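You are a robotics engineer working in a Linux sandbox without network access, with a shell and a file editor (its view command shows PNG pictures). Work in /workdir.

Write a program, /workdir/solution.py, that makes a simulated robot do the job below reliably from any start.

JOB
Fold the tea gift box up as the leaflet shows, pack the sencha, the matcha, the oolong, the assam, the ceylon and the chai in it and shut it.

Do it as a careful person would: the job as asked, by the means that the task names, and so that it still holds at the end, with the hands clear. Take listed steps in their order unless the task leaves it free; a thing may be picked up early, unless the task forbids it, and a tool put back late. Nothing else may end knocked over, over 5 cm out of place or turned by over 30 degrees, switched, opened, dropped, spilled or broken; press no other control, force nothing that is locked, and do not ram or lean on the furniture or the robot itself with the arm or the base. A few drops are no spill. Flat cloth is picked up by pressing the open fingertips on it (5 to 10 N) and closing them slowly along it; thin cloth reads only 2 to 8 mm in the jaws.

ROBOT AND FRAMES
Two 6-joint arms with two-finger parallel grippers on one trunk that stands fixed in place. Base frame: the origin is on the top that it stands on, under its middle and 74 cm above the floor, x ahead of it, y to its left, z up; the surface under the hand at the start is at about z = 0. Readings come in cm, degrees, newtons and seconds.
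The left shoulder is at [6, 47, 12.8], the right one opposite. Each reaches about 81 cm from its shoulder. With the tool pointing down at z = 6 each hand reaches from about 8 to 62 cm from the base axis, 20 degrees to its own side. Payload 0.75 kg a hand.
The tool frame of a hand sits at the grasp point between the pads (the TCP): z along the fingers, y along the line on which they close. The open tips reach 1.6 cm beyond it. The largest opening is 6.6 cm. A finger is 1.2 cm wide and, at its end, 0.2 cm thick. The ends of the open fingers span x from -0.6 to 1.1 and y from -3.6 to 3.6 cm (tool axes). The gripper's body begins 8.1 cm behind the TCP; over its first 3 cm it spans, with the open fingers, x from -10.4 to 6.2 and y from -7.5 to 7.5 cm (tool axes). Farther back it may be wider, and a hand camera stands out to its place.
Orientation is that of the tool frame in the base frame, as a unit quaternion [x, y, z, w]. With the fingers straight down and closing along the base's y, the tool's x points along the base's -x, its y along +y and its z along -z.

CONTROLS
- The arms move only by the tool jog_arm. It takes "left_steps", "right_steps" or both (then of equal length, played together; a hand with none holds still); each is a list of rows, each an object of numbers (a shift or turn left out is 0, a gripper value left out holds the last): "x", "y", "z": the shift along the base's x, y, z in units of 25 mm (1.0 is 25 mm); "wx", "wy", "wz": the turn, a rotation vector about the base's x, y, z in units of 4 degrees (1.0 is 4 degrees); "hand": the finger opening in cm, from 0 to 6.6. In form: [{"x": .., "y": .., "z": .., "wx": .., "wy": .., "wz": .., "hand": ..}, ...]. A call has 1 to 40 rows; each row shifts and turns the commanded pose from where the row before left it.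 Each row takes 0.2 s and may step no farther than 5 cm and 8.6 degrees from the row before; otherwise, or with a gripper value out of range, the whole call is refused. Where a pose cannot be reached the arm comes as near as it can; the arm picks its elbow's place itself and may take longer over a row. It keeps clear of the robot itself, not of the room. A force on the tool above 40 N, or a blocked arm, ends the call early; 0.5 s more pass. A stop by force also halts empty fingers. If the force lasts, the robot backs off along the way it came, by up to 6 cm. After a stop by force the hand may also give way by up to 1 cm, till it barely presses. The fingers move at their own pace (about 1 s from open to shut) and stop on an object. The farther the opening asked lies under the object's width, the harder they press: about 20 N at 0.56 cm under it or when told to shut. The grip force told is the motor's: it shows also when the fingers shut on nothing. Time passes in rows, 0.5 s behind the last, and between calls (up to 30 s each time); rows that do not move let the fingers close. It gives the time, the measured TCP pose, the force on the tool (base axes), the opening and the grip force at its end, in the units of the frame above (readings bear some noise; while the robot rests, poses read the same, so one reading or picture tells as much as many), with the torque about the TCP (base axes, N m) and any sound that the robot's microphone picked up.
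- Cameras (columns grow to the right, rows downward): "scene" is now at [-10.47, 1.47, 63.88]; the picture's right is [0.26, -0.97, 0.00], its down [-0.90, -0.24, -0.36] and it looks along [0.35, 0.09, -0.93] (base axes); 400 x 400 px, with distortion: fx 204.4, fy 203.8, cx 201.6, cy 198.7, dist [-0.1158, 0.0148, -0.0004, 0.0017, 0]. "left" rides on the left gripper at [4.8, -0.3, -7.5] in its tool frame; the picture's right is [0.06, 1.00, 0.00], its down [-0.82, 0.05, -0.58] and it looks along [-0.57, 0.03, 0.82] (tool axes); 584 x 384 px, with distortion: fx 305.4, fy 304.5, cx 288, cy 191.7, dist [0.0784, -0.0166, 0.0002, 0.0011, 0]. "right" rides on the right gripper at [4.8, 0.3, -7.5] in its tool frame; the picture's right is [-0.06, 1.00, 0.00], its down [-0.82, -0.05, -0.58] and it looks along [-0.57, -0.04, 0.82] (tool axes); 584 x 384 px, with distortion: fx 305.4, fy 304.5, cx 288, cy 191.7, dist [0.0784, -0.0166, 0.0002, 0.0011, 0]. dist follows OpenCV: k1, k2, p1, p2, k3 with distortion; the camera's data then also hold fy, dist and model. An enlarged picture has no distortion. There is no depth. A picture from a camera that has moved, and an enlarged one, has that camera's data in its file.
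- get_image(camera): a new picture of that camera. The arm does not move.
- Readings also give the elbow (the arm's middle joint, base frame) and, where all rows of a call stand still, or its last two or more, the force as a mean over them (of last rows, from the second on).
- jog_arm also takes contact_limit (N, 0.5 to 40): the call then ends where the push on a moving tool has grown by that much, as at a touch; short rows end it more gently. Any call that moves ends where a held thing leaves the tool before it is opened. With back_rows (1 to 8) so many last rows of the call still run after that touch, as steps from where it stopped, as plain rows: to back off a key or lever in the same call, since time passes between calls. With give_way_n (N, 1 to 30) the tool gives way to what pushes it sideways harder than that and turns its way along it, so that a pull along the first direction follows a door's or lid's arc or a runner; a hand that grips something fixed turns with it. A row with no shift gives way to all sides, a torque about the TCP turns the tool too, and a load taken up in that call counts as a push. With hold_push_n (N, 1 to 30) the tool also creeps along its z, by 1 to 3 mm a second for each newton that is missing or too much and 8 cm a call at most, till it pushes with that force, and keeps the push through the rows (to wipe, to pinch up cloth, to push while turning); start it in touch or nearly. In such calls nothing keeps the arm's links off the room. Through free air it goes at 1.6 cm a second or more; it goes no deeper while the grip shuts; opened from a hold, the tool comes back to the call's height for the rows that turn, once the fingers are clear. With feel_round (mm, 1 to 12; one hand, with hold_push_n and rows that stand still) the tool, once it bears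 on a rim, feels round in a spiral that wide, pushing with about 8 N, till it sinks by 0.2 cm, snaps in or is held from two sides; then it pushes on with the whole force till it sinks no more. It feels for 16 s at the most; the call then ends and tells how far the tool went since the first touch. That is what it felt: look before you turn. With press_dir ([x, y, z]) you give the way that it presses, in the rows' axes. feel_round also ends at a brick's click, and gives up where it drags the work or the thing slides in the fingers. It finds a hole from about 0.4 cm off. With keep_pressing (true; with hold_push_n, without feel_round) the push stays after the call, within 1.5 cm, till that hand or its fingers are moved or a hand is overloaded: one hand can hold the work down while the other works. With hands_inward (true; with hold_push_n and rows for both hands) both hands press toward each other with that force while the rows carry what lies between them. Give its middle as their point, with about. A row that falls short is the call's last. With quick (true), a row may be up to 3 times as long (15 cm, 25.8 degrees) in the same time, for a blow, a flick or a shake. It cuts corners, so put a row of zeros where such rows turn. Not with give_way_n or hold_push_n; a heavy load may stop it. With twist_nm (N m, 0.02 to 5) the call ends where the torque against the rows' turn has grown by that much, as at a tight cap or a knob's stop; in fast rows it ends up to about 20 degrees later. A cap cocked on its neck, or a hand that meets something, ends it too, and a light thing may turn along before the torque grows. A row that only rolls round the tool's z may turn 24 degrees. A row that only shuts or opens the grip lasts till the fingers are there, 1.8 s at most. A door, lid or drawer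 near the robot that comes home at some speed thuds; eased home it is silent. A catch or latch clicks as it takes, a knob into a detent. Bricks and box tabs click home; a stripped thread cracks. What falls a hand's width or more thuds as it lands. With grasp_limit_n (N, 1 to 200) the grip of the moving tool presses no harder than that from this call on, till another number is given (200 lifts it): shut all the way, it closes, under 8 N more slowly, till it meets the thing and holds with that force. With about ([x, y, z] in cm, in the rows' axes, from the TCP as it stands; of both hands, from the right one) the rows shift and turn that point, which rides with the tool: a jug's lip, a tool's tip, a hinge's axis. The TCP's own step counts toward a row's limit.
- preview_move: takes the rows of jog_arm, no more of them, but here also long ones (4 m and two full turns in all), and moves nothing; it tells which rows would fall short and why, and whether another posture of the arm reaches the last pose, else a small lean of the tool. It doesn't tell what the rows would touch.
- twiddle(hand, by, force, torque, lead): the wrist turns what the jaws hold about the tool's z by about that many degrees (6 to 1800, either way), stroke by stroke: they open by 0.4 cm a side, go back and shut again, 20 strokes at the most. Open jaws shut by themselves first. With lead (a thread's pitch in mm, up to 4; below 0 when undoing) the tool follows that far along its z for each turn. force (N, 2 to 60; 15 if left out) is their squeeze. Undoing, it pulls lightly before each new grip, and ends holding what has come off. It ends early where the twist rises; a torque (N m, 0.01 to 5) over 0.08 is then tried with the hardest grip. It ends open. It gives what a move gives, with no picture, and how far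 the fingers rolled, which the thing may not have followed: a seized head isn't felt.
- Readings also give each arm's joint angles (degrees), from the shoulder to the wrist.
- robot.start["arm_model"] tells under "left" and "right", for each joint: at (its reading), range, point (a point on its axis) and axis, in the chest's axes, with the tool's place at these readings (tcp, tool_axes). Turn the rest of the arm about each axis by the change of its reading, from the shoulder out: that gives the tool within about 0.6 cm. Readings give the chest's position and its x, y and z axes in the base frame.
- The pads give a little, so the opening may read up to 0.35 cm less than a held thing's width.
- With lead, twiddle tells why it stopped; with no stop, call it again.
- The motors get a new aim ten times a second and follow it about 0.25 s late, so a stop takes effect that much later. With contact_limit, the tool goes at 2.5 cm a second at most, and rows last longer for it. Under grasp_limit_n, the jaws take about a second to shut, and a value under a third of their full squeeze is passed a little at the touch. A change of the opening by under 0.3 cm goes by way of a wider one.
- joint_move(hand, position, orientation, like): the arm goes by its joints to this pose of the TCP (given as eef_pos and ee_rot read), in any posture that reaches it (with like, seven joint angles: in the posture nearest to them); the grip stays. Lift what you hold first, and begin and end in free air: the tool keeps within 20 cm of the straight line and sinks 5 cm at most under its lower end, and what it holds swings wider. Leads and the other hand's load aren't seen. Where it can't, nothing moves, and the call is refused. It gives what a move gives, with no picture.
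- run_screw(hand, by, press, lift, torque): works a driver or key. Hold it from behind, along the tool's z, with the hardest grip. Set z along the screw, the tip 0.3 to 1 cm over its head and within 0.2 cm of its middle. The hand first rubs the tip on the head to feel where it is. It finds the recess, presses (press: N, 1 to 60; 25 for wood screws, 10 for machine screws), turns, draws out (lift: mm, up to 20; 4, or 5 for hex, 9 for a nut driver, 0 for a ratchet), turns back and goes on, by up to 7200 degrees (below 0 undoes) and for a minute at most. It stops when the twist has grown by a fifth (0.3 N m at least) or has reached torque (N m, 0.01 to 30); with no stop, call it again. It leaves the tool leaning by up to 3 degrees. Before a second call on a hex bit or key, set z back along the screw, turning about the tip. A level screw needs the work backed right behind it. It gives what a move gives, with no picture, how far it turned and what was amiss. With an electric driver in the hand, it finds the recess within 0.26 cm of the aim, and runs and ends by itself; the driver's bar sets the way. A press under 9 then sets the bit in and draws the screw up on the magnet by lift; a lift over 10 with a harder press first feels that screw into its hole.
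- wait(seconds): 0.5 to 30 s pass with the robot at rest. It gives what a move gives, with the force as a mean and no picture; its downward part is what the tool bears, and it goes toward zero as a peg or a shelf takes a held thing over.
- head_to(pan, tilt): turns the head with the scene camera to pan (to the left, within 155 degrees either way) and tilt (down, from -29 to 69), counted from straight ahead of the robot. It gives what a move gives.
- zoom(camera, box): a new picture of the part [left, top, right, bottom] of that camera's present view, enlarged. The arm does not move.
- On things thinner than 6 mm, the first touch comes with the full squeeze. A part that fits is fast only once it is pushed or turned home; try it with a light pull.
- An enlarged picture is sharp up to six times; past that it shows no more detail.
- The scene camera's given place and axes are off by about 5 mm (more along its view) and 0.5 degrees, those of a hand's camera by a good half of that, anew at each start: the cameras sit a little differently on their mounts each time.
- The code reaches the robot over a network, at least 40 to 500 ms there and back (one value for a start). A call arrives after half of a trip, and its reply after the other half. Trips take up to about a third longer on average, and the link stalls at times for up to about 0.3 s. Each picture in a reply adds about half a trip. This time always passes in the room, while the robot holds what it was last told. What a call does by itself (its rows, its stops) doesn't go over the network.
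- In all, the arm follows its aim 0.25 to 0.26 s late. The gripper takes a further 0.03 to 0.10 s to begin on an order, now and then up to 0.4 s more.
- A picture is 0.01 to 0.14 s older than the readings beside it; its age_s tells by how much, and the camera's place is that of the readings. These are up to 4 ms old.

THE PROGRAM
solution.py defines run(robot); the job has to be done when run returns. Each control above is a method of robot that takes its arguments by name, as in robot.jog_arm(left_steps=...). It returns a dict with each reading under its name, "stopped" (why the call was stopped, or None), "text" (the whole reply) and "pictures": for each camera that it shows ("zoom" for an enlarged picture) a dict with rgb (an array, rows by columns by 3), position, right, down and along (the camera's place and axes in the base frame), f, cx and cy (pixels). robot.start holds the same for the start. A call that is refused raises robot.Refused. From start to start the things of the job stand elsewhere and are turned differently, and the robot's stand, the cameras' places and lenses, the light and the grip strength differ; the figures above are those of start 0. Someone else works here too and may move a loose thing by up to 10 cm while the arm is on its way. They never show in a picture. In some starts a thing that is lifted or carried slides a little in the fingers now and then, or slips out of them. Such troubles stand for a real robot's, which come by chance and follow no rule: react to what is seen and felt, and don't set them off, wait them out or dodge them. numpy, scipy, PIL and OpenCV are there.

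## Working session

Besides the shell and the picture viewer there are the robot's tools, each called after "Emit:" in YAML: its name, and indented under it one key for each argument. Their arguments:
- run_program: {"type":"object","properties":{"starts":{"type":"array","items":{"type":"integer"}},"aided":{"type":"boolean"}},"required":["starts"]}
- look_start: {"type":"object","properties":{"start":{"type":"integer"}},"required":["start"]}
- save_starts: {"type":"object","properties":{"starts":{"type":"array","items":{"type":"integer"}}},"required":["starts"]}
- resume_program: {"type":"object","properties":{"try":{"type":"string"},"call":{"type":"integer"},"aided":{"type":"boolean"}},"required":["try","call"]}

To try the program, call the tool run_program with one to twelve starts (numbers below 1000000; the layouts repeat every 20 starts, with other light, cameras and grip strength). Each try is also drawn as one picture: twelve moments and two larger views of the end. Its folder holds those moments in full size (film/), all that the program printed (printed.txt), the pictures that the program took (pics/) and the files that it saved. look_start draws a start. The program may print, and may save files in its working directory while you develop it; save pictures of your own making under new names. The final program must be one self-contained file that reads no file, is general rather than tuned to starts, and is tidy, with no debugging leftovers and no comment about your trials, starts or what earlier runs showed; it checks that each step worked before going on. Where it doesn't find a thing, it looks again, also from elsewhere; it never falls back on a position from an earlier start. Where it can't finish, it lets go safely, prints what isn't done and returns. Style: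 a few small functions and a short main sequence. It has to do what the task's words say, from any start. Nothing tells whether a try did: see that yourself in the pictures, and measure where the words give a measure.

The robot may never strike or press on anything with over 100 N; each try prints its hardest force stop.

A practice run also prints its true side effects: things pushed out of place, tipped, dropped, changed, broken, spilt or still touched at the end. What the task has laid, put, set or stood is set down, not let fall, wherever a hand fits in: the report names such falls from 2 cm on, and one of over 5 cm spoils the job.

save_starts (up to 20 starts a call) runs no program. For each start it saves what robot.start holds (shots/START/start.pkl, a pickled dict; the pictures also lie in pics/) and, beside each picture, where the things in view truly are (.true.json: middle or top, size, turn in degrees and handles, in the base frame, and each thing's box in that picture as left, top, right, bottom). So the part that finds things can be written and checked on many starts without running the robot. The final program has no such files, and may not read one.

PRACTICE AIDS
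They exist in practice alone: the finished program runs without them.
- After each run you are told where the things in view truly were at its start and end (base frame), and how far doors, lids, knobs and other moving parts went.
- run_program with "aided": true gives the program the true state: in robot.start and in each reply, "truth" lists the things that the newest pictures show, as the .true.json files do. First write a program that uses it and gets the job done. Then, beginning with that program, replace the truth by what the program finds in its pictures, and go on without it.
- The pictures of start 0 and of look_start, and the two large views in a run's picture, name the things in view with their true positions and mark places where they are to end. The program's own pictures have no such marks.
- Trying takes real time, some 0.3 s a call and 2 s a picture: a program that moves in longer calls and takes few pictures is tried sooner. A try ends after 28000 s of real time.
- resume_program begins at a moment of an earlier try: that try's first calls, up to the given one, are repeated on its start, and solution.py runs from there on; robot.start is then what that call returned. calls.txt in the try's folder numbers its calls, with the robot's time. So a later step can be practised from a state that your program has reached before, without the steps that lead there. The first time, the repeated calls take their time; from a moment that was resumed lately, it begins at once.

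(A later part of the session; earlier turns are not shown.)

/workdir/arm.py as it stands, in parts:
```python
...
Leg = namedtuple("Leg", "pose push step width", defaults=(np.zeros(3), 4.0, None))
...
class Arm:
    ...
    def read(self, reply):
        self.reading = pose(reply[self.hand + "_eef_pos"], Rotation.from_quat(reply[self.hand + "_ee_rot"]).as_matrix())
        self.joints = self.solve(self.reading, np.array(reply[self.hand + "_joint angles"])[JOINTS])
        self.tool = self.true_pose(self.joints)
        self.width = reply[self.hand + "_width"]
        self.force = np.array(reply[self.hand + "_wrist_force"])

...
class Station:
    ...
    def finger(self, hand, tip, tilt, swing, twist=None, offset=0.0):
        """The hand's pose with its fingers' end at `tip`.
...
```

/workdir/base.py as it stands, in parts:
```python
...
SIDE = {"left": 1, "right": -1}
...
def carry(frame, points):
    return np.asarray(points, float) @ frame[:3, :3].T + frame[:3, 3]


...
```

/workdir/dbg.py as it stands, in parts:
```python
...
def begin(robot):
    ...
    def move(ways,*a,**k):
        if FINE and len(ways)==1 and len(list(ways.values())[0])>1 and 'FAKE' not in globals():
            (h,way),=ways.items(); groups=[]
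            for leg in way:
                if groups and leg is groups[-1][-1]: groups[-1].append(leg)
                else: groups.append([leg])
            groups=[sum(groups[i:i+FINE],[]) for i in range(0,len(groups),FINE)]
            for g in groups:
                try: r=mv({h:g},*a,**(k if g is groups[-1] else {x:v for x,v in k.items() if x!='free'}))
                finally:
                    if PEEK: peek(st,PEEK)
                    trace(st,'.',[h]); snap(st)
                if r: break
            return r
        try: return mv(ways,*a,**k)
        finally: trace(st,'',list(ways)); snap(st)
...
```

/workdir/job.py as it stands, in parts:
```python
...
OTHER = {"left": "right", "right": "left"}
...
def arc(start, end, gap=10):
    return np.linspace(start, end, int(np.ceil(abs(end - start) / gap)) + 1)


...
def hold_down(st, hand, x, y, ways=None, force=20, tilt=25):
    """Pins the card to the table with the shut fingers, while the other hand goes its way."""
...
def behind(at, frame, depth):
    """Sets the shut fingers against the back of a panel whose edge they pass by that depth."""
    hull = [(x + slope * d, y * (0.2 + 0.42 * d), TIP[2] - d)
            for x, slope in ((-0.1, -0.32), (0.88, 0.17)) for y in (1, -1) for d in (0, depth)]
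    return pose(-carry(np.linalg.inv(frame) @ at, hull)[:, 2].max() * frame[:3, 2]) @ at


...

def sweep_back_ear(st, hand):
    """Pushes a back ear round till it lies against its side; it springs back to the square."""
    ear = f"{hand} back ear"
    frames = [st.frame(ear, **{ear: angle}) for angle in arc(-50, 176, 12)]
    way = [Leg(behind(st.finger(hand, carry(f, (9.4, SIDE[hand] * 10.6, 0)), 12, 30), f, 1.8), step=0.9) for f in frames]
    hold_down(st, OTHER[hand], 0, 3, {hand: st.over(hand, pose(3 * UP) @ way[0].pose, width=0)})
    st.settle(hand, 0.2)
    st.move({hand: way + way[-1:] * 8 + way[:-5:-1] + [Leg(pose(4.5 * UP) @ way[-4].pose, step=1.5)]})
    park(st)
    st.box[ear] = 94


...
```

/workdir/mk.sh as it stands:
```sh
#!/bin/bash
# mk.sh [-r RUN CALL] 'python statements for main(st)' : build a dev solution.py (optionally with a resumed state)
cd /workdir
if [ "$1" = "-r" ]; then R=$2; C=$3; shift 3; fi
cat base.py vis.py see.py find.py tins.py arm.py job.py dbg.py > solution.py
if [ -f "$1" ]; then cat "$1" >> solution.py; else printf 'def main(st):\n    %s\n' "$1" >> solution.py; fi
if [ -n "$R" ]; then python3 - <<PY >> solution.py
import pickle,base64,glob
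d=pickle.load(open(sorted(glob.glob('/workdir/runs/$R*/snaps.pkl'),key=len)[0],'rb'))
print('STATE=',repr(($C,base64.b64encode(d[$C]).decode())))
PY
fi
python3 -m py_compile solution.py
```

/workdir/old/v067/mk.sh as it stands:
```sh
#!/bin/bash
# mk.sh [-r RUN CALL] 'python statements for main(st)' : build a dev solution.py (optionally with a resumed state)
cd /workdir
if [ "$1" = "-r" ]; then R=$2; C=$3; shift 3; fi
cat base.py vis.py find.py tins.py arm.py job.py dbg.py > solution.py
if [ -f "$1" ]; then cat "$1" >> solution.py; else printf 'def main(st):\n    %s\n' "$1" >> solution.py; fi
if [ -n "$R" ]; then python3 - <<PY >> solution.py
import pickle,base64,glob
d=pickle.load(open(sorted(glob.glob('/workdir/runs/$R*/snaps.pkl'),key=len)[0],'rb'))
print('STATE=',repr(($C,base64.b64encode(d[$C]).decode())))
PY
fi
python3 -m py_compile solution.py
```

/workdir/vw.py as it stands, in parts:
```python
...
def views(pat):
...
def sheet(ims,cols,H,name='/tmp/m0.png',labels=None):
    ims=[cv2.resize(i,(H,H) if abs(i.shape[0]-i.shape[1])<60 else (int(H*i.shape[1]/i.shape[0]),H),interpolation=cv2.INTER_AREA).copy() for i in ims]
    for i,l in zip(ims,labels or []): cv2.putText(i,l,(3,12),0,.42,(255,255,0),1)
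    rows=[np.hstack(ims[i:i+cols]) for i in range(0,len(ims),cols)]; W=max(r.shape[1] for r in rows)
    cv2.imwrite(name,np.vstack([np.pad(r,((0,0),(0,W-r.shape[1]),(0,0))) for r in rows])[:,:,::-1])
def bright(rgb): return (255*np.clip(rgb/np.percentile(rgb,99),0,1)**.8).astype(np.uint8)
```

View /tmp/m0.png

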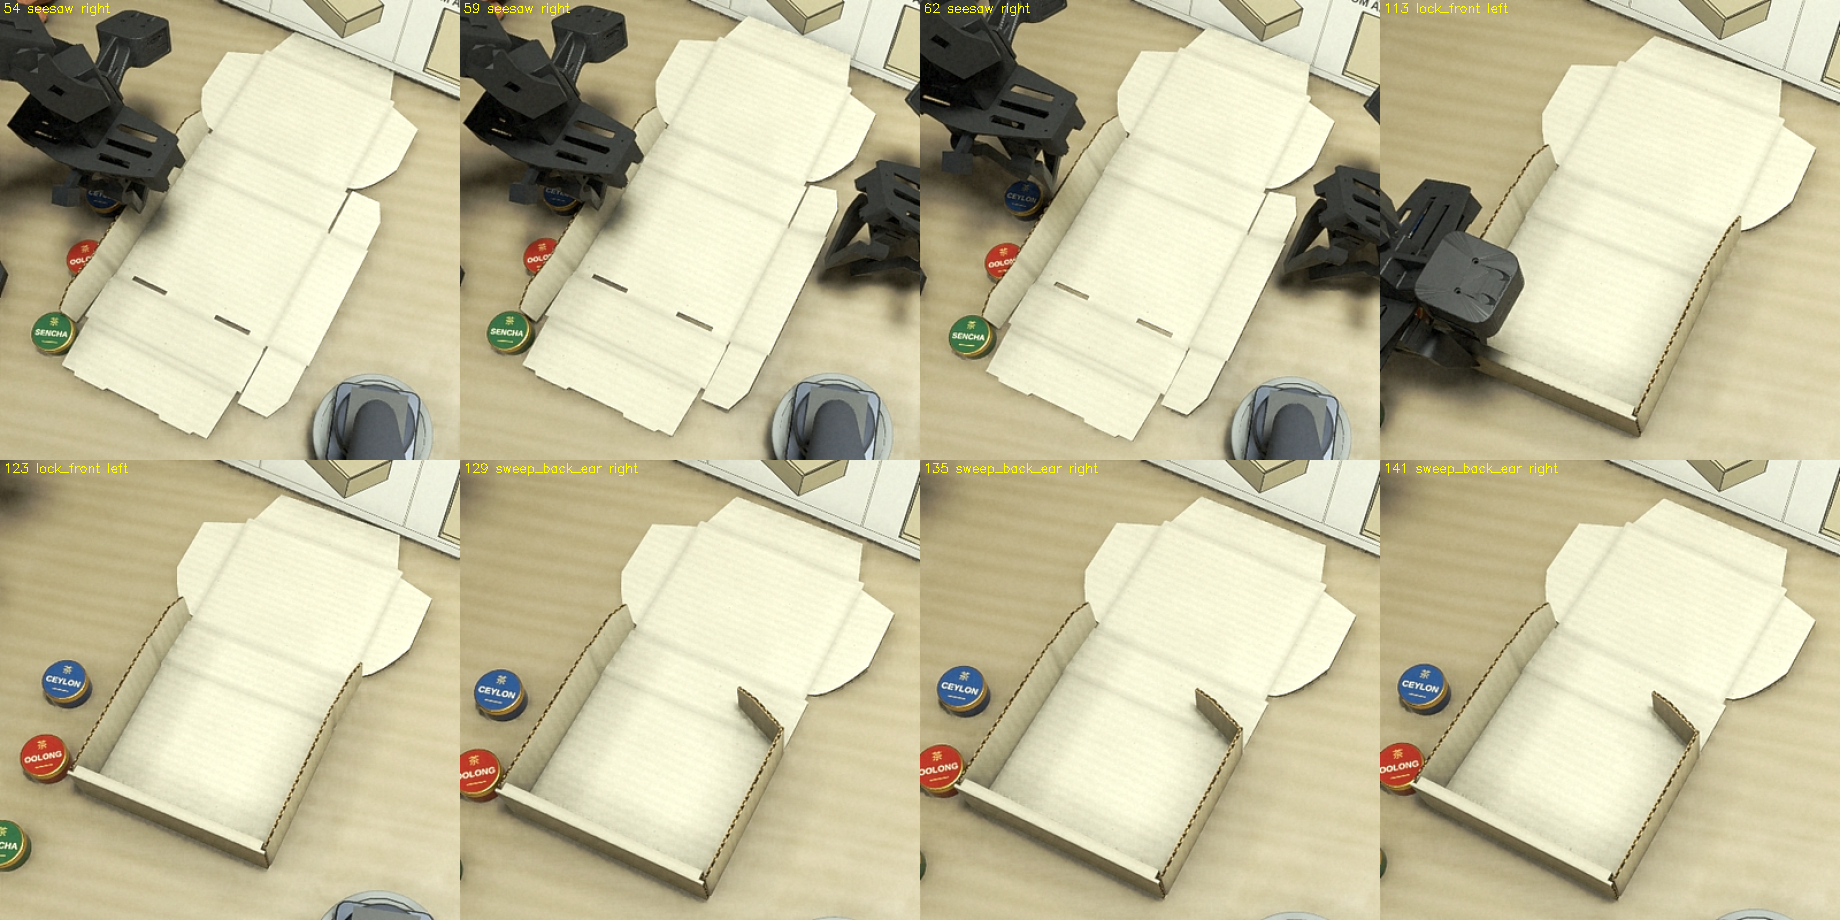

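```bash
cd /workdir; ls runs/070_start13 runs/070_start13/film; sed -n 122,130p runs/070_start13/calls.txt | cut -c1-400; grep -n "cal " runs/070_start13/log.txt | cut -c1-150;  grep -n "cal " runs/070_start14/log.txt | cut -c1-150
```

```text
runs/070_start13:
calls.txt
film
film.png
log.txt
pics
printed.txt
snaps.pkl
solution.py
views.pkl

runs/070_start13/film:
00_0s.png
01_16s.png
02_45s.png
03_69s.png
04_90s.png
05_115s.png
06_144s.png
07_183s.png
08_223s.png
09_268s.png
10_338s.png
11_390s.png
122 331.8 s jog_arm
123 332.1 s zoom
124 338.0 s jog_arm
125 339.1 s jog_arm
126 340.1 s jog_arm
127 348.6 s jog_arm
128 351.8 s jog_arm
129 352.2 s zoom
130 356.9 s jog_arm
3:#4 cal left (312, 318) shift -0.4,-0.6,-0.3,0.3,-1.2,-0.9 stray -0.0,-0.0,-0.0,0.0,-0.1,0.0
4:#5 cal right (346, 343) shift -0.7,0.3,0.0,1.1,-1.0,1.0 stray 0.0,-0.0,-0.0,0.0,-0.1,-0.0
6:#7 cal left (278, 308) shift -0.1,-0.1,0.1,0.1,0.3,-0.2 stray -0.0,-0.0,0.0,-0.0,0.1,-0.1
7:#8 cal right (254, 274) shift -0.2,-0.1,0.0,-0.2,0.2,0.4 stray -0.1,-0.0,0.0,-0.0,0.2,0.2
9:#10 cal left (270, 286) shift 0.0,0.0,-0.0,-0.1,-0.2,0.0 stray 0.0,0.0,-0.0,-0.0,-0.1,-0.0
10:#11 cal right (281, 285) shift -0.1,-0.1,-0.0,0.2,0.1,-0.1 stray -0.0,-0.0,-0.0,0.2,0.1,-0.0
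14:#13 cal left (103, 120) shift -0.1,0.0,0.0,-0.1,0.0,-0.1 stray -0.1,0.0,-0.0,-0.1,0.0,-0.1
22:#20 cal left (98, 110) shift -0.1,0.0,-0.0,-0.1,0.0,0.1 stray -0.1,0.0,-0.0,-0.1,0.0,0.0
29:#27 cal left (116, 153) shift -0.1,0.0,0.0,0.1,-0.1,-0.2 stray -0.0,0.0,0.0,0.1,-0.1,-0.2
3:#4 cal left (321, 320) shift 0.4,-0.9,-0.1,-0.6,-2.4,-2.5 stray 0.0,0.0,-0.0,-0.0,-0.1,0.0
4:#5 cal right (276, 275) shift 0.5,-0.2,-0.5,-0.7,-0.3,2.0 stray 0.0,0.0,-0.0,0.0,0.0,0.0
6:#7 cal left (310, 316) shift -0.1,-0.2,0.1,-0.2,0.3,-0.2 stray -0.0,-0.0,0.0,-0.1,0.1,-0.1
7:#8 cal right (259, 287) shift -0.1,-0.0,0.1,-0.2,0.5,0.2 stray -0.0,-0.0,0.0,-0.0,0.3,0.1
9:#10 cal left (283, 294) shift 0.1,0.1,-0.0,0.0,-0.1,0.3 stray 0.0,0.0,-0.0,0.0,0.0,0.1
10:#11 cal right (270, 271) shift -0.0,-0.0,0.1,0.4,0.1,-0.1 stray -0.0,-0.0,0.0,0.2,0.1,-0.0
15:#14 cal left (117, 129) shift -0.1,0.0,-0.0,0.2,0.1,-0.1 stray -0.1,0.0,-0.0,0.1,0.1,-0.1
22:#21 cal left (135, 172) shift -0.1,0.1,-0.1,0.4,0.0,-0.2 stray -0.1,0.0,-0.0,0.2,0.0,-0.2
```

```bash
cd /workdir; cat fake.py; cat tins.py; sed -n 1,107p see.py
```

```text
"""kinematic stand-in for the robot with clearance checks: fake.py START... (uses solution.py)"""
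import pickle,numpy as np,sys,os,json,inspect
from scipy.spatial.transform import Rotation
from scipy.spatial import cKDTree
class Refused(Exception): pass
def blk(x,y,z,n=(3,3,3)): return np.stack(np.meshgrid(*[np.linspace(*r,k) for r,k in zip((x,y,z),n)]),-1).reshape(-1,3)
def cloud(w):
    P=[]
    for s in (1,-1):
        for t in np.linspace(0,1,8):
            z=1.56-7.2*t; P.append(blk((-.1-2.3*t,.88+1.2*t),(w/2+.7*t,w/2+.2+3.05*t),(z,z),(2,2,1))*[1,s,1])
        P.append(blk((-1.5,2),(w/2+.7,w/2+4.2),(-6.5,-8.1),(2,2,2))*[1,s,1])
    P+=[blk((-2.5,3.2),(-5.2,5.2),(-8.1,-11),(3,6,2)),blk((-10.4,-3),(-2.2,2.2),(-8.1,-12.5),(4,3,3)),blk((3,6.2),(-2,2),(-7.5,-10),(2,3,2)),blk((-2.8,2.8),(-2.8,2.8),(-12,-21),(2,2,5))]
    return np.vstack(P)
class Fake:
    Refused=Refused
    def __init__(s,S,n=1):
        s.S=S; s.start=pickle.load(open(f'/workdir/shots/{n}/start.pkl','rb')); T=json.load(open(f'/workdir/shots/{n}/pics/000_scene.true.json'))['things']
        s.box=S.true_state(T); s.tins={t['name']:np.array(t['centre']) for t in T if t['name'] in('sencha','matcha','oolong','assam','ceylon','chai')}
        s.F0=np.linalg.inv(S.panel_frames(s.box)['floor'])
        s.r=dict(s.start); s.r['text']=''; s.r['heard']='click, click'; s.arms={h:S.Arm(h,s.start) for h in S.SIDE}; s.t=0; s.held=None; s.trail=[]; s.warn={}; s.all={}
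    def note(s,k,v,lim):
        if v<lim: s.warn[k]=min(v,s.warn.get(k,1e9))
    def set(s,h,T):
        a=s.arms[h]; q=a.solve(T,a.joints); A=a.chain(q)[0]; e=s.S.between(A,T)
        s.note(h+' UNREACHED',-np.abs(e).max(),-.1); s.note(h+' jump',-np.abs(q-a.joints).max(),-22)
        s.note(h+' q5',q[4],18); s.note(h+' limit',np.minimum(q-a.range[:,0],a.range[:,1]-q).min(),8)
        a.aim=T; a.joints=q; s.r[h+'_eef_pos']=list(A[:3,3]); s.r[h+'_ee_rot']=list(Rotation.from_matrix(A[:3,:3]).as_quat()); s.r[h+'_joint angles']=list(np.insert(q,2,0))
    def check(s,goals):
        C={}
        for h in s.arms:
            T=goals[h]; w=s.r[h+'_width']; L=cloud(w); C[h]=P=s.S.carry(T,L)
            s.note(h+' table',P[(L[:,2]<-1)&(P[:,0]>-3),2].min(initial=9),.6)
            for k,c in s.tins.items():
                if k==getattr(s,'held',None): continue
                if s.t>60 and c[1]>20: c=np.array([c[0],max(c[1],29.5-.25*c[0])])
                s.note(h+' '+k,np.maximum(np.linalg.norm(P[:,:2]-c[:2],axis=1)-1.9,P[:,2]-1.9).min(),.2)
            B=s.S.carry(s.F0,P); m=(np.abs(B[:,1])<21)&(B[:,2]<27); s.note(h+' leaflet',((26.5-B[m,0])*.81+B[m,2]*.59).min(initial=9),1.5)
            W=s.S.carry(s.F0@T,(0,0,-21)); s.note(h+' WRIST-leaflet',(26.5-W[0])*.81+W[2]*.59+max(0,abs(W[1])-21),9)
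            t=np.clip(P[:,2]/60,0,1); s.note(h+' pole',(np.hypot(P[:,0]+14*t,P[:,1])-np.where(P[:,2]<3,4.5,2.5)).min(),3.5)
        s.note('hands',cKDTree(C['left']).query(C['right'])[0].min(),2.)
    def reply(s):
        s.r['time_s']=round(s.t,1)
        if s.warn:
            fr=[f for f in inspect.stack() if f.filename.endswith('solution.py') and f.function not in('move','call','<lambda>','settle')]
            key='<'.join(f'{f.function}:{f.lineno}' for f in fr[:2] if f.function not in('main','run','g'))
            print(' ',key,' '.join(f'{k} {v:.1f};' for k,v in s.warn.items())); s.warn={}
        return dict(s.r)
    def jog_arm(s,left_steps=None,right_steps=None,**k):
        n=len(left_steps or right_steps); assert n<=40
        for i in range(n):
            for h,rows in (('left',left_steps),('right',right_steps)):
                if not rows: continue
                row=rows[i]; assert len(rows)==n
                v=np.array([row.get(k,0) for k in ('x','y','z','wx','wy','wz')])*[2.5,2.5,2.5,4,4,4]
                assert np.linalg.norm(v[:3])<=5 and np.linalg.norm(v[3:])<=8.6
                a=s.arms[h]; s.set(h,s.S.nudge(v,a.aim[:3,3])@a.aim)
                if 'hand' in row:
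                    s.r[h+'_width']=row['hand']; p=s.S.carry(a.aim,s.S.TIP)
                    if row['hand']>4 and getattr(s,'held',None): s.tins[s.held]=p*[1,1,0]; s.held=None
                    for k,c in s.survey(None).items():
                        if row['hand']==0 and s.t>300 and np.linalg.norm(c-p)<1.2: s.held=k; s.r[h+'_width']=3.6
            s.check({h:a.aim for h,a in s.arms.items()})
        s.t+=.2*n+.8
        return s.reply()
    def joint_move(s,hand,position,orientation,**k):
        s.arms[hand].joints=s.arms[hand].solve(s.S.pose(position,Rotation.from_quat(orientation).as_matrix()),s.arms[hand].joints)
        s.set(hand,s.S.pose(position,Rotation.from_quat(orientation).as_matrix())); s.t+=2; return s.reply()
    def preview_move(s,**k): return {'text':'every row is in reach'}
    def zoom(s,**k): s.t+=1.2; return s.reply()|{'pictures':{'zoom':s.start['pictures']['scene']}}
    def get_image(s,**k): s.t+=1.2; return s.reply()
    def survey(s,st):
        return {k:np.array([c[0],max(c[1],29.5-.25*c[0]) if c[1]>20 else c[1],0]) for k,c in s.tins.items()}
    def __getattr__(s,n): return lambda **k: s.reply()
if __name__=='__main__':
    sys.path.insert(0,'/workdir'); import solution as S
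    os.makedirs('/tmp/f',exist_ok=True); os.chdir('/tmp/f')
    S.fit_box=lambda view,state,loose,spread=None,pivot=None:(state,np.eye(4),(200,200),np.eye(6+len(loose))*1e-3)
    S.place_box=lambda v,s,r:s; S.fit_folds=lambda v,s,p:(0,1,s)
    S.STIFFNESS=S.STIFFNESS*1e4; S.LAG=S.LAG*0; init=S.Arm.__init__
    def init2(a,*x): init(a,*x); a.sag=a.sag*0
    S.Arm.__init__=init2; S.find_discs=lambda v,m,*a:[(1,np.array(m,float),np.zeros(2))]; S.STATE=None; S.FAKE=True
    for n in sys.argv[1:] or [1]:
        open('log.txt','w'); print('start',n); f=Fake(S,int(n)); S.find_blank=lambda v:{k:f.box[k] for k in('x','y','yaw')}; S.fake=f; S.run(f); print('time %.0f'%f.t, [l for l in open('log.txt') if 'FAIL' in l])


# ---------------------------------------------------------------- seeing the tins

TIN_WIDTH, TIN_HEIGHT = 3.8, 1.9
LID_TINTS = {"sencha": (-0.6, -0.4), "matcha": (-0.06, 0.1), "oolong": (1.1, -0.25),
             "assam": (0.32, -0.3), "ceylon": (-0.45, 0.6), "chai": (0.4, 0.55)}  # log red/green and blue/green


def find_discs(view, middle, reach, height=TIN_HEIGHT):
    """Level discs of a tin's size at that height, the roundest first: roundness (to 1), foot, tint against the table."""
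    cell = 0.12
    steps = np.arange(-reach, reach, cell)
    grid = np.stack(np.meshgrid(middle[0] + steps, middle[1] + steps, [height], indexing="ij"), -1)[:, :, 0]
    plan = cv2.remap(view.rgb, view.pixels(grid).astype(np.float32), None, cv2.INTER_LINEAR, borderMode=cv2.BORDER_REPLICATE)
    plan = np.log(cv2.GaussianBlur(plan.astype(np.float32), (0, 0), 0.7) + 4)
    rises = np.gradient(plan, axis=0) + 1j * np.gradient(plan, axis=1)
    edges = (rises ** 2).sum(-1) / ((np.abs(rises) ** 2).sum(-1) + 0.006)  # doubled angles: either way round
    steps = np.arange(-20, 21) * cell
    around = steps[:, None] + 1j * steps
    arcs = []
    for angle in np.arange(8) * np.pi / 4:
        ring = np.exp(-0.5 * ((np.abs(around) - 1.8) / 0.13) ** 2) * (np.abs(np.angle(around / np.exp(1j * angle))) < np.pi / 8)
        ring = ring / ring.sum() * np.exp(2j * np.angle(around))
        arcs.append(sum(cv2.filter2D(part(edges), -1, part(ring), borderType=cv2.BORDER_CONSTANT) for part in (np.real, np.imag)))
    score = np.sort(arcs, 0)[1:6].mean(0)
    tints = plan[..., ::2] - plan[..., 1:2]
    table = np.median(tints[plan[..., 1] > np.median(plan[..., 1])], 0)
    lid = np.argwhere(np.abs(around) < 1.45) - 20
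    discs = []
    for peak in np.argwhere((score == cv2.dilate(score, np.ones((25, 25)))) & (score > 0.2)):
        cells = tuple(np.clip(peak + lid, 0, len(plan) - 1).T)
        unlettered = plan[cells].sum(1) <= np.median(plan[cells].sum(1))
        discs.append((score[tuple(peak)], grid[tuple(peak)] - TIN_HEIGHT * UP, tints[cells][unlettered].mean(0) - table))
    return sorted(discs, key=lambda disc: -disc[0])


def name_tins(discs):
    """The feet of those tins that are among the discs, by their names."""
    misfit = np.array([[0.5 * np.linalg.norm(tint - lid) - roundness for roundness, _, tint in discs] + [-0.3] * len(LID_TINTS)
                       for lid in LID_TINTS.values()])
    return {name: discs[k][1] for name, k in zip(LID_TINTS, linear_sum_assignment(misfit)[1]) if k < len(discs)}


# ---------------------------------------------------------------- seeing how the box is folded

CUT_TONE = -0.53  # a cut through the card is darker and browner than the table
FACE_TONES = (-0.25, 0, 0.2, 0.6, 1), (-0.28, -0.06, 0.1, 0.3, 0.4)  # a face's tone by how far it turns to the light
LIGHT = (0.25, 0, 1)
STEPS = {"x": 0.12, "y": 0.12, "yaw": 0.5, "back": 1, "lid": 1}


def card_faces():
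    """The faces of the panels as slabs of card: their panel, outward direction, whether they are cuts, and corners."""
    for k, name in enumerate(NAMES):
        ring = np.array(PANELS[name][3])
        for z in (0, CARD):
            yield k, UP * np.sign(z - CARD / 2), False, [(x, y, z) for x, y in ring]
        for slot in SLOTS if name == "floor" else ():
            yield k, UP, True, [(x, y, CARD) for x, y in slot]
        for a, b in zip(ring, np.roll(ring, -1, 0)):
            for out in unit([b[1] - a[1], a[0] - b[0]]) * [[1], [-1]]:
                if not on_card([(a + b) / 2 + 0.05 * out]):
                    yield k, (*out, 0), True, [(*a, 0), (*b, 0), (*b, CARD), (*a, CARD)]


*FACES, FACE_CORNERS = zip(*card_faces())
FACE_PANEL, FACE_OUT, FACE_CUT = map(np.array, FACES)
FACE_START = np.cumsum([0, *map(len, FACE_CORNERS)])
CORNERS, CORNER_PANEL = np.vstack(FACE_CORNERS), np.repeat(FACE_PANEL, np.diff(FACE_START))


def box_corners(state):
    frames = np.array(list(panel_frames(state).values()))[CORNER_PANEL]
    return np.einsum("nij,nj->ni", frames[:, :3, :3], CORNERS) + frames[:, :3, 3]


def far_to_near(frames, corners, eye):
    """An order in which the panels can be drawn over each other."""
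    levels = np.einsum("pk,pck->pc", frames[:, :3, 2], np.vstack([corners, eye]) - frames[:, None, :3, 3]) - CARD / 2
    levels, first = levels[:, :-1] * np.sign(levels[:, -1:]), np.searchsorted(CORNER_PANEL, range(len(NAMES)))
    may_cover = (np.maximum.reduceat(levels, first, 1) < 0.33) | (np.minimum.reduceat(levels, first, 1) > -0.33).T
    waits_for = (may_cover & ~may_cover.T).astype(int)
    for _ in NAMES:
        panel = waits_for.sum(1).argmin()
        waits_for[:, panel], waits_for[panel, panel] = 0, 99
        yield panel


def sketch(view, state):
    """The tones in which the box would show in the view."""
    frames, eye = np.array(list(panel_frames(state).values())), view.place[:3, 3]
    corners = np.einsum("nij,nj->ni", frames[CORNER_PANEL, :3, :3], CORNERS) + frames[CORNER_PANEL, :3, 3]
    out = np.einsum("nij,nj->ni", frames[FACE_PANEL, :3, :3], FACE_OUT)
    shown = ((eye - corners[FACE_START[:-1]]) * out).sum(1) > 0
    tones = 128 + 100 * np.where(FACE_CUT, CUT_TONE, np.interp(out @ LIGHT, *FACE_TONES))
    pixels = np.rint(32 * view.pixels(corners) + 8).astype(np.int32)  # in sixteenths, of an image of twice the size
    image = np.full(np.multiply(view.light.shape, 2), 128, np.uint8)
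    for panel in far_to_near(frames, corners, eye):
        for k in np.flatnonzero(shown & (FACE_PANEL == panel)):
            cv2.fillPoly(image, [pixels[FACE_START[k]:FACE_START[k + 1]]], tones[k], shift=4)
    return cv2.resize(image, view.light.shape[::-1], interpolation=cv2.INTER_AREA).astype(np.float32) / 100


def edges_of(tones, blur):
    """An image's slopes along its columns and rows; no edge counts for more than one."""
    tones = cv2.GaussianBlur(tones, (0, 0), blur)
    dx, dy = (cv2.Sobel(tones, -1, k, 1 - k, ksize=1) for k in (1, 0))
    return np.array([dx, dy]) / np.sqrt(dx * dx + dy * dy + 0.012)


def place_box(view, state, reach):
    """The state with the box slid (by up to `reach` cm) and turned to where its edges meet the picture's."""
    middle = np.array([state["x"], state["y"], 2])
    margin = int(np.linalg.norm(view.pixels(middle + (0, reach, 0)) - view.pixels(middle)) / 2)
    seen = [np.pad(e, margin) for e in edges_of(cv2.pyrDown(view.tones), 0.8) * cv2.pyrDown(view.clear)]
    found = []
    for yaw in state["yaw"] + np.arange(-3 * reach, 3 * reach, 1.5):
        drawn = edges_of(cv2.pyrDown(sketch(view, {**state, "yaw": yaw})), 0.95)
        _, match, _, at = cv2.minMaxLoc(sum(cv2.matchTemplate(s, d, cv2.TM_CCORR) for s, d in zip(seen, drawn)))
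        found.append((match, *view.on_plane(view.pixels(middle) + 2 * np.subtract(at, margin), 2)[0, :2], yaw))
    return {**state, **dict(zip(("x", "y", "yaw"), max(found)[1:]))}


def fit_folds(view, expected, panels):
    """Draws the box with these panels at all angles. Gives the best drawing's merit, the share of its edges
    that the picture has too, and its state."""
    seen = edges_of(view.tones, 0.7)

    def rated(state):
        drawn = edges_of(sketch(view, state), 1.0) * view.clear
        met, shown = np.vdot(drawn, seen), np.vdot(drawn, drawn) + 1
        surprise = sum(np.log1p(((state[name] - expected[name]) / 7) ** 2) for name in panels)
        return met - 0.4 * shown - 10 * surprise, met / shown, state

    def scan(best, key, values):
        return max([best] + [rated({**best[2], key: value}) for value in values], key=lambda rating: rating[0])

    def refine(best, keys, size):
        for key in keys:
            best = scan(best, key, best[2][key] + size * STEPS.get(key, 2) * np.array([-3, -2, -1, 1, 2, 3]))
        return best

    best = refine(rated(expected), ("x", "y", "yaw"), 1)
    for name in sorted(panels, key=NAMES.index):
        best = scan(best, name, np.arange(-30 if "ear" in name else 0, 112, STEPS.get(name, 2)))
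    for size in (1, 0.6, 0.3):
        best = refine(best, ("x", "y", "yaw", *panels), size)
    return best
```

```bash
cd /workdir; sed -i "s/trace(st,'.',\[h\]); snap(st)/trace(st,'.'); snap(st)/" dbg.py; ./mk.sh -r 070_start13 123 'fine(2,(4,-5,2,9)); sweep_back_ear(st,"right")'
```

```text
(no output)
```

Emit:
resume_program:
  try: "070_start13"
  call: 123
  aided: true

```text
start 13: the program ran to its end; ended at 366 s after 28 calls; force stops 0; side effects: none; picture: runs/071_start13/film.png
truly, at the start (base frame, cm): tea gift box middle [16.5, 4.8, 0.2], turned -97.0 degrees; sencha middle [5.3, 27.3, 1.0], turned -110.0 degrees; tea gift box inside top [16.6, 4.8, 0.3], turned -97.0 degrees; matcha middle [2.6, -10.8, 1.0], turned -93.0 degrees; oolong middle [12.5, 29.1, 1.0], turned -69.0 degrees; assam middle [10.7, -16.1, 1.0], turned -100.0 degrees; ceylon middle [19.4, 29.3, 1.0], turned -93.0 degrees; chai middle [24.0, -14.8, 1.0], turned -103.0 degrees; tea gift box back wall middle [25.3, 3.8, 0.2], turned to 0.0 degrees (shut 90.0, open 0.0); tea gift box lid middle [33.7, 2.7, 0.2], turned to 0.0 degrees (shut 90.0, open 0.0); tea gift box right lid wing middle [32.8, -6.6, 0.2], turned to 0.0 degrees (shut 90.0, open 0.0); tea gift box right back ear middle [24.0, -6.6, 0.2], turned to 0.0 degrees (shut 90.0, open 0.0); tea gift box lid flap middle [41.5, 1.8, 0.2], turned to -0.1 degrees (shut 90.0, open 0.0); tea gift box left lid wing middle [35.1, 12.0, 0.2], turned to 0.0 degrees (shut 90.0, open 0.0); tea gift box right side middle [15.2, -5.5, 0.2], turned to -0.0 degrees (shut 90.0, open 0.0); tea gift box left back ear middle [26.5, 14.1, 0.2], turned to 0.0 degrees (shut 90.0, open 0.0)
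truly, at the end (base frame, cm): tea gift box middle [14.5, 16.0, 0.2], turned -106.0 degrees; sencha middle [4.7, 30.3, 1.0], turned -85.0 degrees; tea gift box inside top [14.7, 16.0, 0.3], turned -106.0 degrees; matcha middle [2.6, -10.8, 1.0], turned -93.0 degrees; oolong middle [12.5, 29.1, 1.0], turned -69.0 degrees; assam middle [10.7, -16.1, 1.0], turned -100.0 degrees; ceylon middle [19.4, 29.3, 1.0], turned -93.0 degrees; chai middle [24.0, -14.8, 1.0], turned -103.0 degrees; tea gift box left back ear middle [25.3, 21.4, 2.4], turned to 2.3 degrees (shut 90.0, open 0.0); tea gift box left side middle [16.8, 23.9, 2.4], turned to 88.9 degrees (shut 90.0, open 0.0); tea gift box left lid wing middle [34.0, 20.2, 0.2], turned to 0.4 degrees (shut 90.0, open 0.0); tea gift box back wall middle [23.1, 13.6, 0.2], turned to 0.0 degrees (shut 90.0, open 0.0); tea gift box wall top middle [8.4, 17.8, 4.7], turned to 88.4 degrees (shut 90.0, open 0.0); orange t-shirt middle [41.0, 52.3, 2.2], its own corners (two of the hem, then the upper outer ends) [[38.7, 57.3, 0.3], [41.6, 51.9, 0.2], [34.8, 49.1, 0.1], [52.5, 56.7, 0.2]], the middle of its top edge [44.5, 47.8, 0.2], 22% lying open; tea gift box inner wall middle [8.8, 17.7, 2.5], turned to 90.7 degrees (shut 90.0, open 0.0); tea gift box front wall middle [8.1, 17.9, 2.4], turned to 89.3 degrees (shut 90.0, open 0.0)
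truly, parts that move: tea gift box back wall turns from 90 (shut) to 0 (open) degrees: 0 at the start, -1.8 to 2.8 on the way, 0 at the end; tea gift box lid turns from 90 (shut) to 0 (open) degrees: 0 at the start, -1.5 to 3 on the way, 0.7 at the end; tea gift box right lid wing turns from 90 (shut) to 0 (open) degrees: 0 at the start, 0 to 9.8 on the way, 9.6 at the end; tea gift box right back ear turns from 90 (shut) to 0 (open) degrees: 0 at the start, -17.6 to 119.3 on the way, 69.3 at the end; tea gift box lid flap turns from 90 (shut) to 0 (open) degrees: -0.1 at the start, -0.1 to 0.5 on the way, 0.4 at the end; tea gift box left lid wing turns from 90 (shut) to 0 (open) degrees: 0 at the start, 0 to 0.4 on the way, 0.4 at the end; tea gift box right side turns from 90 (shut) to 0 (open) degrees: -0 at the start, -0 to 142.5 on the way, 89 at the end; tea gift box left back ear turns from 90 (shut) to 0 (open) degrees: 0 at the start, -25.8 to 144.4 on the way, 2.3 at the end
```

```bash
cd /workdir; cut -c1-170 runs/071_start13/log.txt; cat > /tmp/a.py <<'E'
import sys; sys.path.insert(0,'/workdir')
from vw import *
V=views('071_start13')
sheet([bright(v['rgb']) for v in V[3:11]],4,460,labels=[f"{v['n']} {v['step']}" for v in V[3:11]])
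E
python3 /tmp/a.py
```

```text
== sweep_back_ear right #123
#124 336s  l -0.3,3.1,0.4 e -0.3,0.1,0.1 F -1,3,28 | r 7.4,-11.7,5.6 e 0.1,-0.3,0.0 F 0,0,2 | x=14.9 y=15.9 yaw=-14 LS=89 RBE=-4 LFE=90 inner=91 front=89 rim=88 LBE=2
#125 337s  r 7.4,-11.7,5.6 e 0.1,-0.3,0.0 F -0,1,2 | 
#126 338s  r 7.4,-11.7,5.3 e 0.1,-0.4,-0.3 F -0,-4,2 | 
#128 340s . l -0.3,3.1,0.4 e -0.3,0.1,0.1 F -1,3,28 | r 8.2,-11.2,2.6 e 0.3,-0.1,0.0 F -1,-7,0 | 
#130 342s . l -0.3,3.1,0.4 e -0.3,0.1,0.1 F -1,2,28 | r 9.2,-10.3,2.7 e 0.2,-0.1,0.1 F -1,-8,1 | RW=10
#132 344s . l -0.3,3.1,0.4 e -0.3,0.1,0.1 F -0,2,27 | r 9.8,-8.9,2.6 e 0.3,-0.2,0.0 F -1,-8,-0 | 
#134 346s . l -0.3,3.0,0.4 e -0.3,0.0,0.1 F 0,1,28 | r 9.7,-7.4,2.6 e 0.4,-0.3,-0.0 F -1,-9,1 | RBE=18
#136 347s . l -0.3,3.0,0.4 e -0.3,0.0,0.1 F -1,2,26 | r 9.3,-6.4,2.5 e 0.5,-0.3,-0.1 F 1,-10,1 | RBE=36
#138 349s . l -0.3,3.0,0.4 e -0.3,0.0,0.1 F -1,1,27 | r 8.5,-5.6,2.5 e 0.6,-0.3,-0.1 F 0,-10,1 | RBE=62 RS=90
#140 351s . l -0.3,3.0,0.4 e -0.3,0.0,0.1 F -1,2,27 | r 7.4,-5.2,2.5 e 0.8,-0.3,-0.1 F 1,-11,1 | RBE=92
#142 353s . l -0.3,3.0,0.4 e -0.3,0.0,0.1 F -1,3,26 | r 6.3,-5.3,2.0 e 1.0,-0.2,-0.6 F 2,11,1 | RBE=117
#144 354s . l -0.3,3.0,0.4 e -0.3,0.0,0.1 F -1,1,26 | r 6.3,-5.4,2.0 e 2.1,-0.0,-0.6 F 4,15,-0 | RS=89
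#146 358s . l -0.5,2.9,0.4 e -0.5,-0.1,0.1 F -2,-2,24 | r 6.0,-6.2,2.1 e 2.7,0.1,-0.5 F 5,14,-1 | x=14.6 y=15.7 yaw=-16
#148 360s . l -0.5,2.9,0.4 e -0.5,-0.1,0.1 F -1,-1,25 | r 5.5,-5.6,2.5 e 1.2,-0.2,-0.1 F 2,-9,1 | RBE=119
#150 362s . l -0.5,2.9,0.4 e -0.5,-0.1,0.1 F -1,-0,25 | r 5.4,-5.3,6.2 e 0.6,-0.2,-0.9 F -0,2,-4 | RBE=69
#151 366s  l 4.9,20.6,12.1 e 0.0,0.2,0.1 F 1,-1,-4 | r 19.3,-35.9,12.7 e 0.1,-0.1,0.7 F 3,5,0 | y=16.0
DONE
```

View /tmp/m0.png

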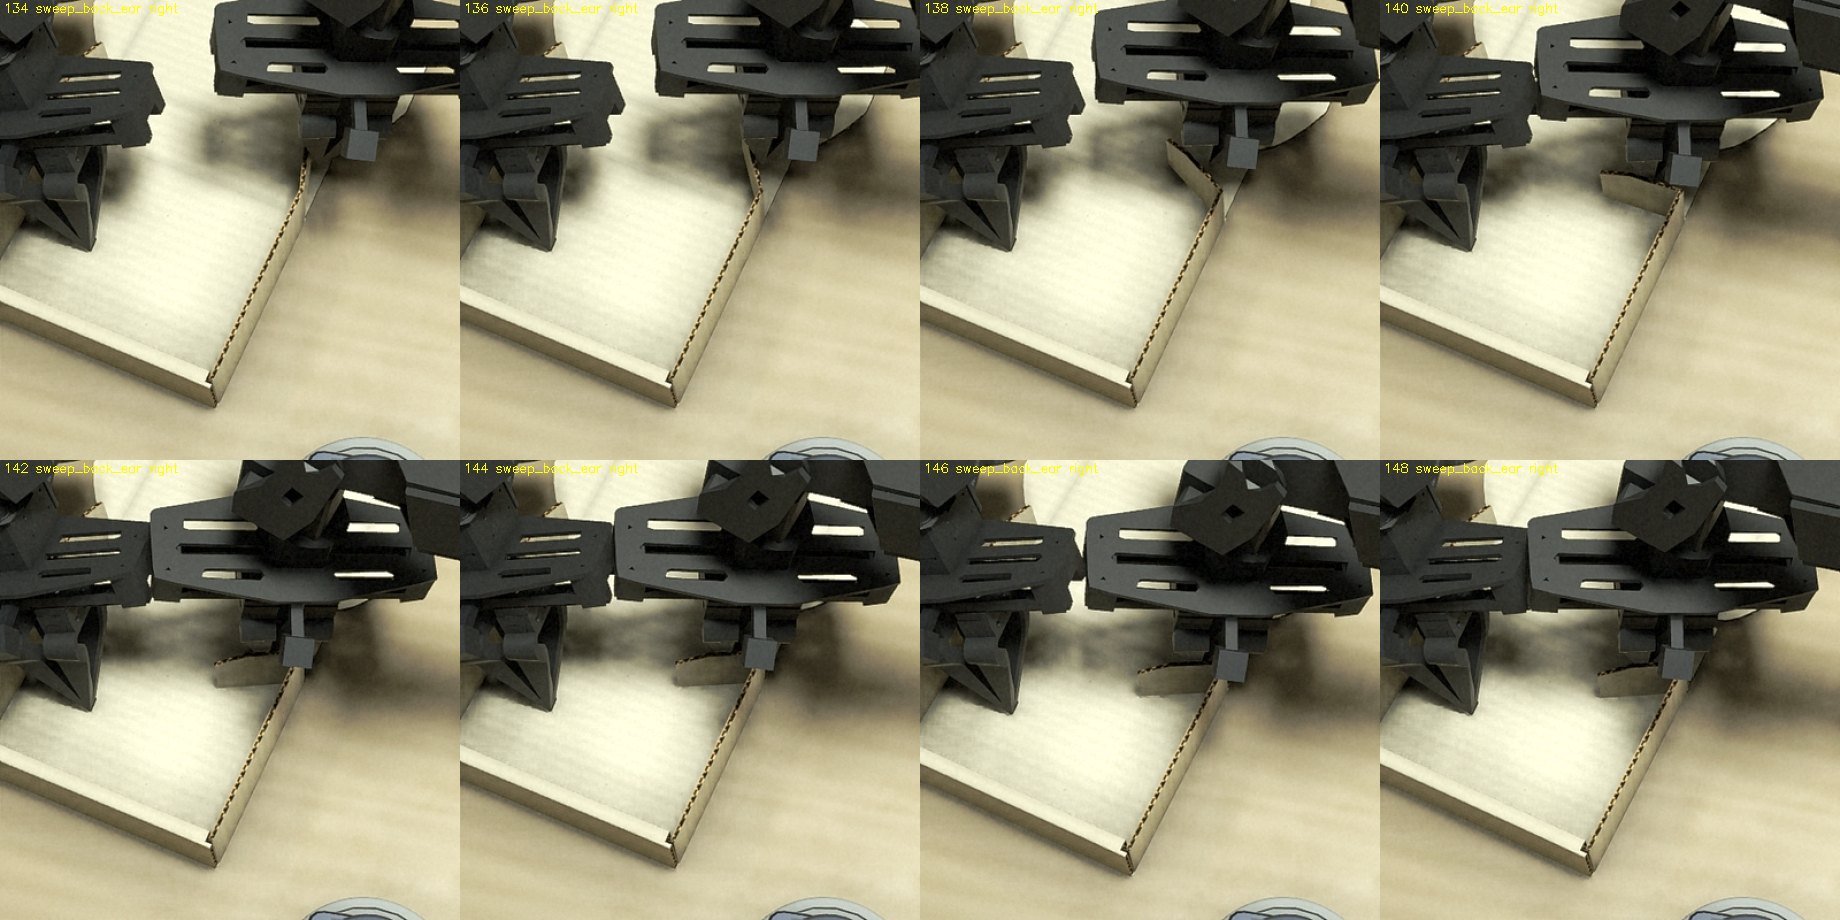

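```bash
cd /workdir; python3 - <<'E'
s=open('job.py').read()
old=s[s.index('def sweep_back_ear'):s.index('    hold_down(st, OTHER[hand], 0, 3, {hand')]
new='''def sweep_back_ear(st, hand):
    """Pushes a back ear round till it lies against its side; it springs back to the square."""
    ear, way = f"{hand} back ear", []
    for angle in arc(-50, 176, 12):
        frame = st.frame(ear, **{ear: angle})
        depth = np.interp(angle, (60, 135, 176), (2.2, 1.2, 1.0))  # a sinking finger would jam the ear on the floor
        at = st.finger(hand, carry(frame, (9.4, SIDE[hand] * (12.4 - depth), 0)), 12, 30)
        way.append(Leg(behind(at, frame, depth), step=0.9))
'''
s=s.replace(old,new)
open('job.py','w').write(s)
E
./mk.sh -r 070_start13 123 'fine(2); sweep_back_ear(st,"right"); fine(0); st.look(["right back ear"]); fine(2); sweep_back_ear(st,"left"); fine(0); st.look(["left back ear"])'
```

```text
(no output)
```

Emit:
resume_program:
  try: "070_start13"
  call: 123
  aided: true

```text
start 13: the program ran to its end; ended at 390 s after 34 calls; force stops 0; side effects: none; picture: runs/072_start13/film.png
truly, at the start (base frame, cm): tea gift box middle [16.5, 4.8, 0.2], turned -97.0 degrees; sencha middle [5.3, 27.3, 1.0], turned -110.0 degrees; tea gift box inside top [16.6, 4.8, 0.3], turned -97.0 degrees; matcha middle [2.6, -10.8, 1.0], turned -93.0 degrees; oolong middle [12.5, 29.1, 1.0], turned -69.0 degrees; assam middle [10.7, -16.1, 1.0], turned -100.0 degrees; ceylon middle [19.4, 29.3, 1.0], turned -93.0 degrees; chai middle [24.0, -14.8, 1.0], turned -103.0 degrees; tea gift box back wall middle [25.3, 3.8, 0.2], turned to 0.0 degrees (shut 90.0, open 0.0); tea gift box lid middle [33.7, 2.7, 0.2], turned to 0.0 degrees (shut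 90.0, open 0.0); tea gift box right lid wing middle [32.8, -6.6, 0.2], turned to 0.0 degrees (shut 90.0, open 0.0); tea gift box right back ear middle [24.0, -6.6, 0.2], turned to 0.0 degrees (shut 90.0, open 0.0); tea gift box lid flap middle [41.5, 1.8, 0.2], turned to -0.1 degrees (shut 90.0, open 0.0); tea gift box left lid wing middle [35.1, 12.0, 0.2], turned to 0.0 degrees (shut 90.0, open 0.0); tea gift box right side middle [15.2, -5.5, 0.2], turned to -0.0 degrees (shut 90.0, open 0.0); tea gift box left back ear middle [26.5, 14.1, 0.2], turned to 0.0 degrees (shut 90.0, open 0.0)
truly, at the end (base frame, cm): tea gift box middle [14.3, 15.2, 0.2], turned -106.0 degrees; sencha middle [4.7, 30.3, 1.0], turned -85.0 degrees; tea gift box inside top [14.4, 15.2, 0.3], turned -106.0 degrees; matcha middle [2.6, -10.8, 1.0], turned -93.0 degrees; oolong middle [12.5, 29.1, 1.0], turned -69.0 degrees; assam middle [10.7, -16.1, 1.0], turned -100.0 degrees; ceylon middle [19.4, 29.3, 1.0], turned -93.0 degrees; chai middle [24.0, -14.8, 1.0], turned -103.0 degrees; tea gift box left side middle [16.6, 23.1, 2.4], turned to 89.0 degrees (shut 90.0, open 0.0); tea gift box left back ear middle [21.7, 19.0, 2.4], turned to 96.1 degrees (shut 90.0, open 0.0); tea gift box left lid wing middle [33.8, 19.3, 0.2], turned to 0.4 degrees (shut 90.0, open 0.0); orange t-shirt middle [41.0, 52.3, 2.2], its own corners (two of the hem, then the upper outer ends) [[38.7, 57.3, 0.3], [41.6, 51.9, 0.2], [34.8, 49.1, 0.1], [52.5, 56.7, 0.2]], the middle of its top edge [44.5, 47.8, 0.2], 22% lying open; tea gift box back wall middle [22.8, 12.7, 0.2], turned to 0.0 degrees (shut 90.0, open 0.0); tea gift box wall top middle [8.2, 17.0, 4.7], turned to 88.3 degrees (shut 90.0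, open 0.0); tea gift box inner wall middle [8.5, 16.9, 2.5], turned to 90.8 degrees (shut 90.0, open 0.0); tea gift box front wall middle [7.8, 17.1, 2.4], turned to 89.3 degrees (shut 90.0, open 0.0)
truly, parts that move: tea gift box back wall turns from 90 (shut) to 0 (open) degrees: 0 at the start, 0 to 0.1 on the way, 0 at the end; tea gift box lid turns from 90 (shut) to 0 (open) degrees: 0 at the start, 0 to 0 on the way, 0 at the end; tea gift box right lid wing turns from 90 (shut) to 0 (open) degrees: 0 at the start, 0 to 9.6 on the way, 9.6 at the end; tea gift box right back ear turns from 90 (shut) to 0 (open) degrees: 0 at the start, -4.1 to 120.5 on the way, 68.9 at the end; tea gift box lid flap turns from 90 (shut) to 0 (open) degrees: -0.1 at the start, -0.1 to -0.1 on the way, -0.1 at the end; tea gift box left lid wing turns from 90 (shut) to 0 (open) degrees: 0 at the start, 0 to 0.4 on the way, 0.4 at the end; tea gift box right side turns from 90 (shut) to 0 (open) degrees: -0 at the start, -0 to 90.4 on the way, 88.9 at the end; tea gift box left back ear turns from 90 (shut) to 0 (open) degrees: 0 at the start, 0 to 172 on the way, 96.1 at the end
```

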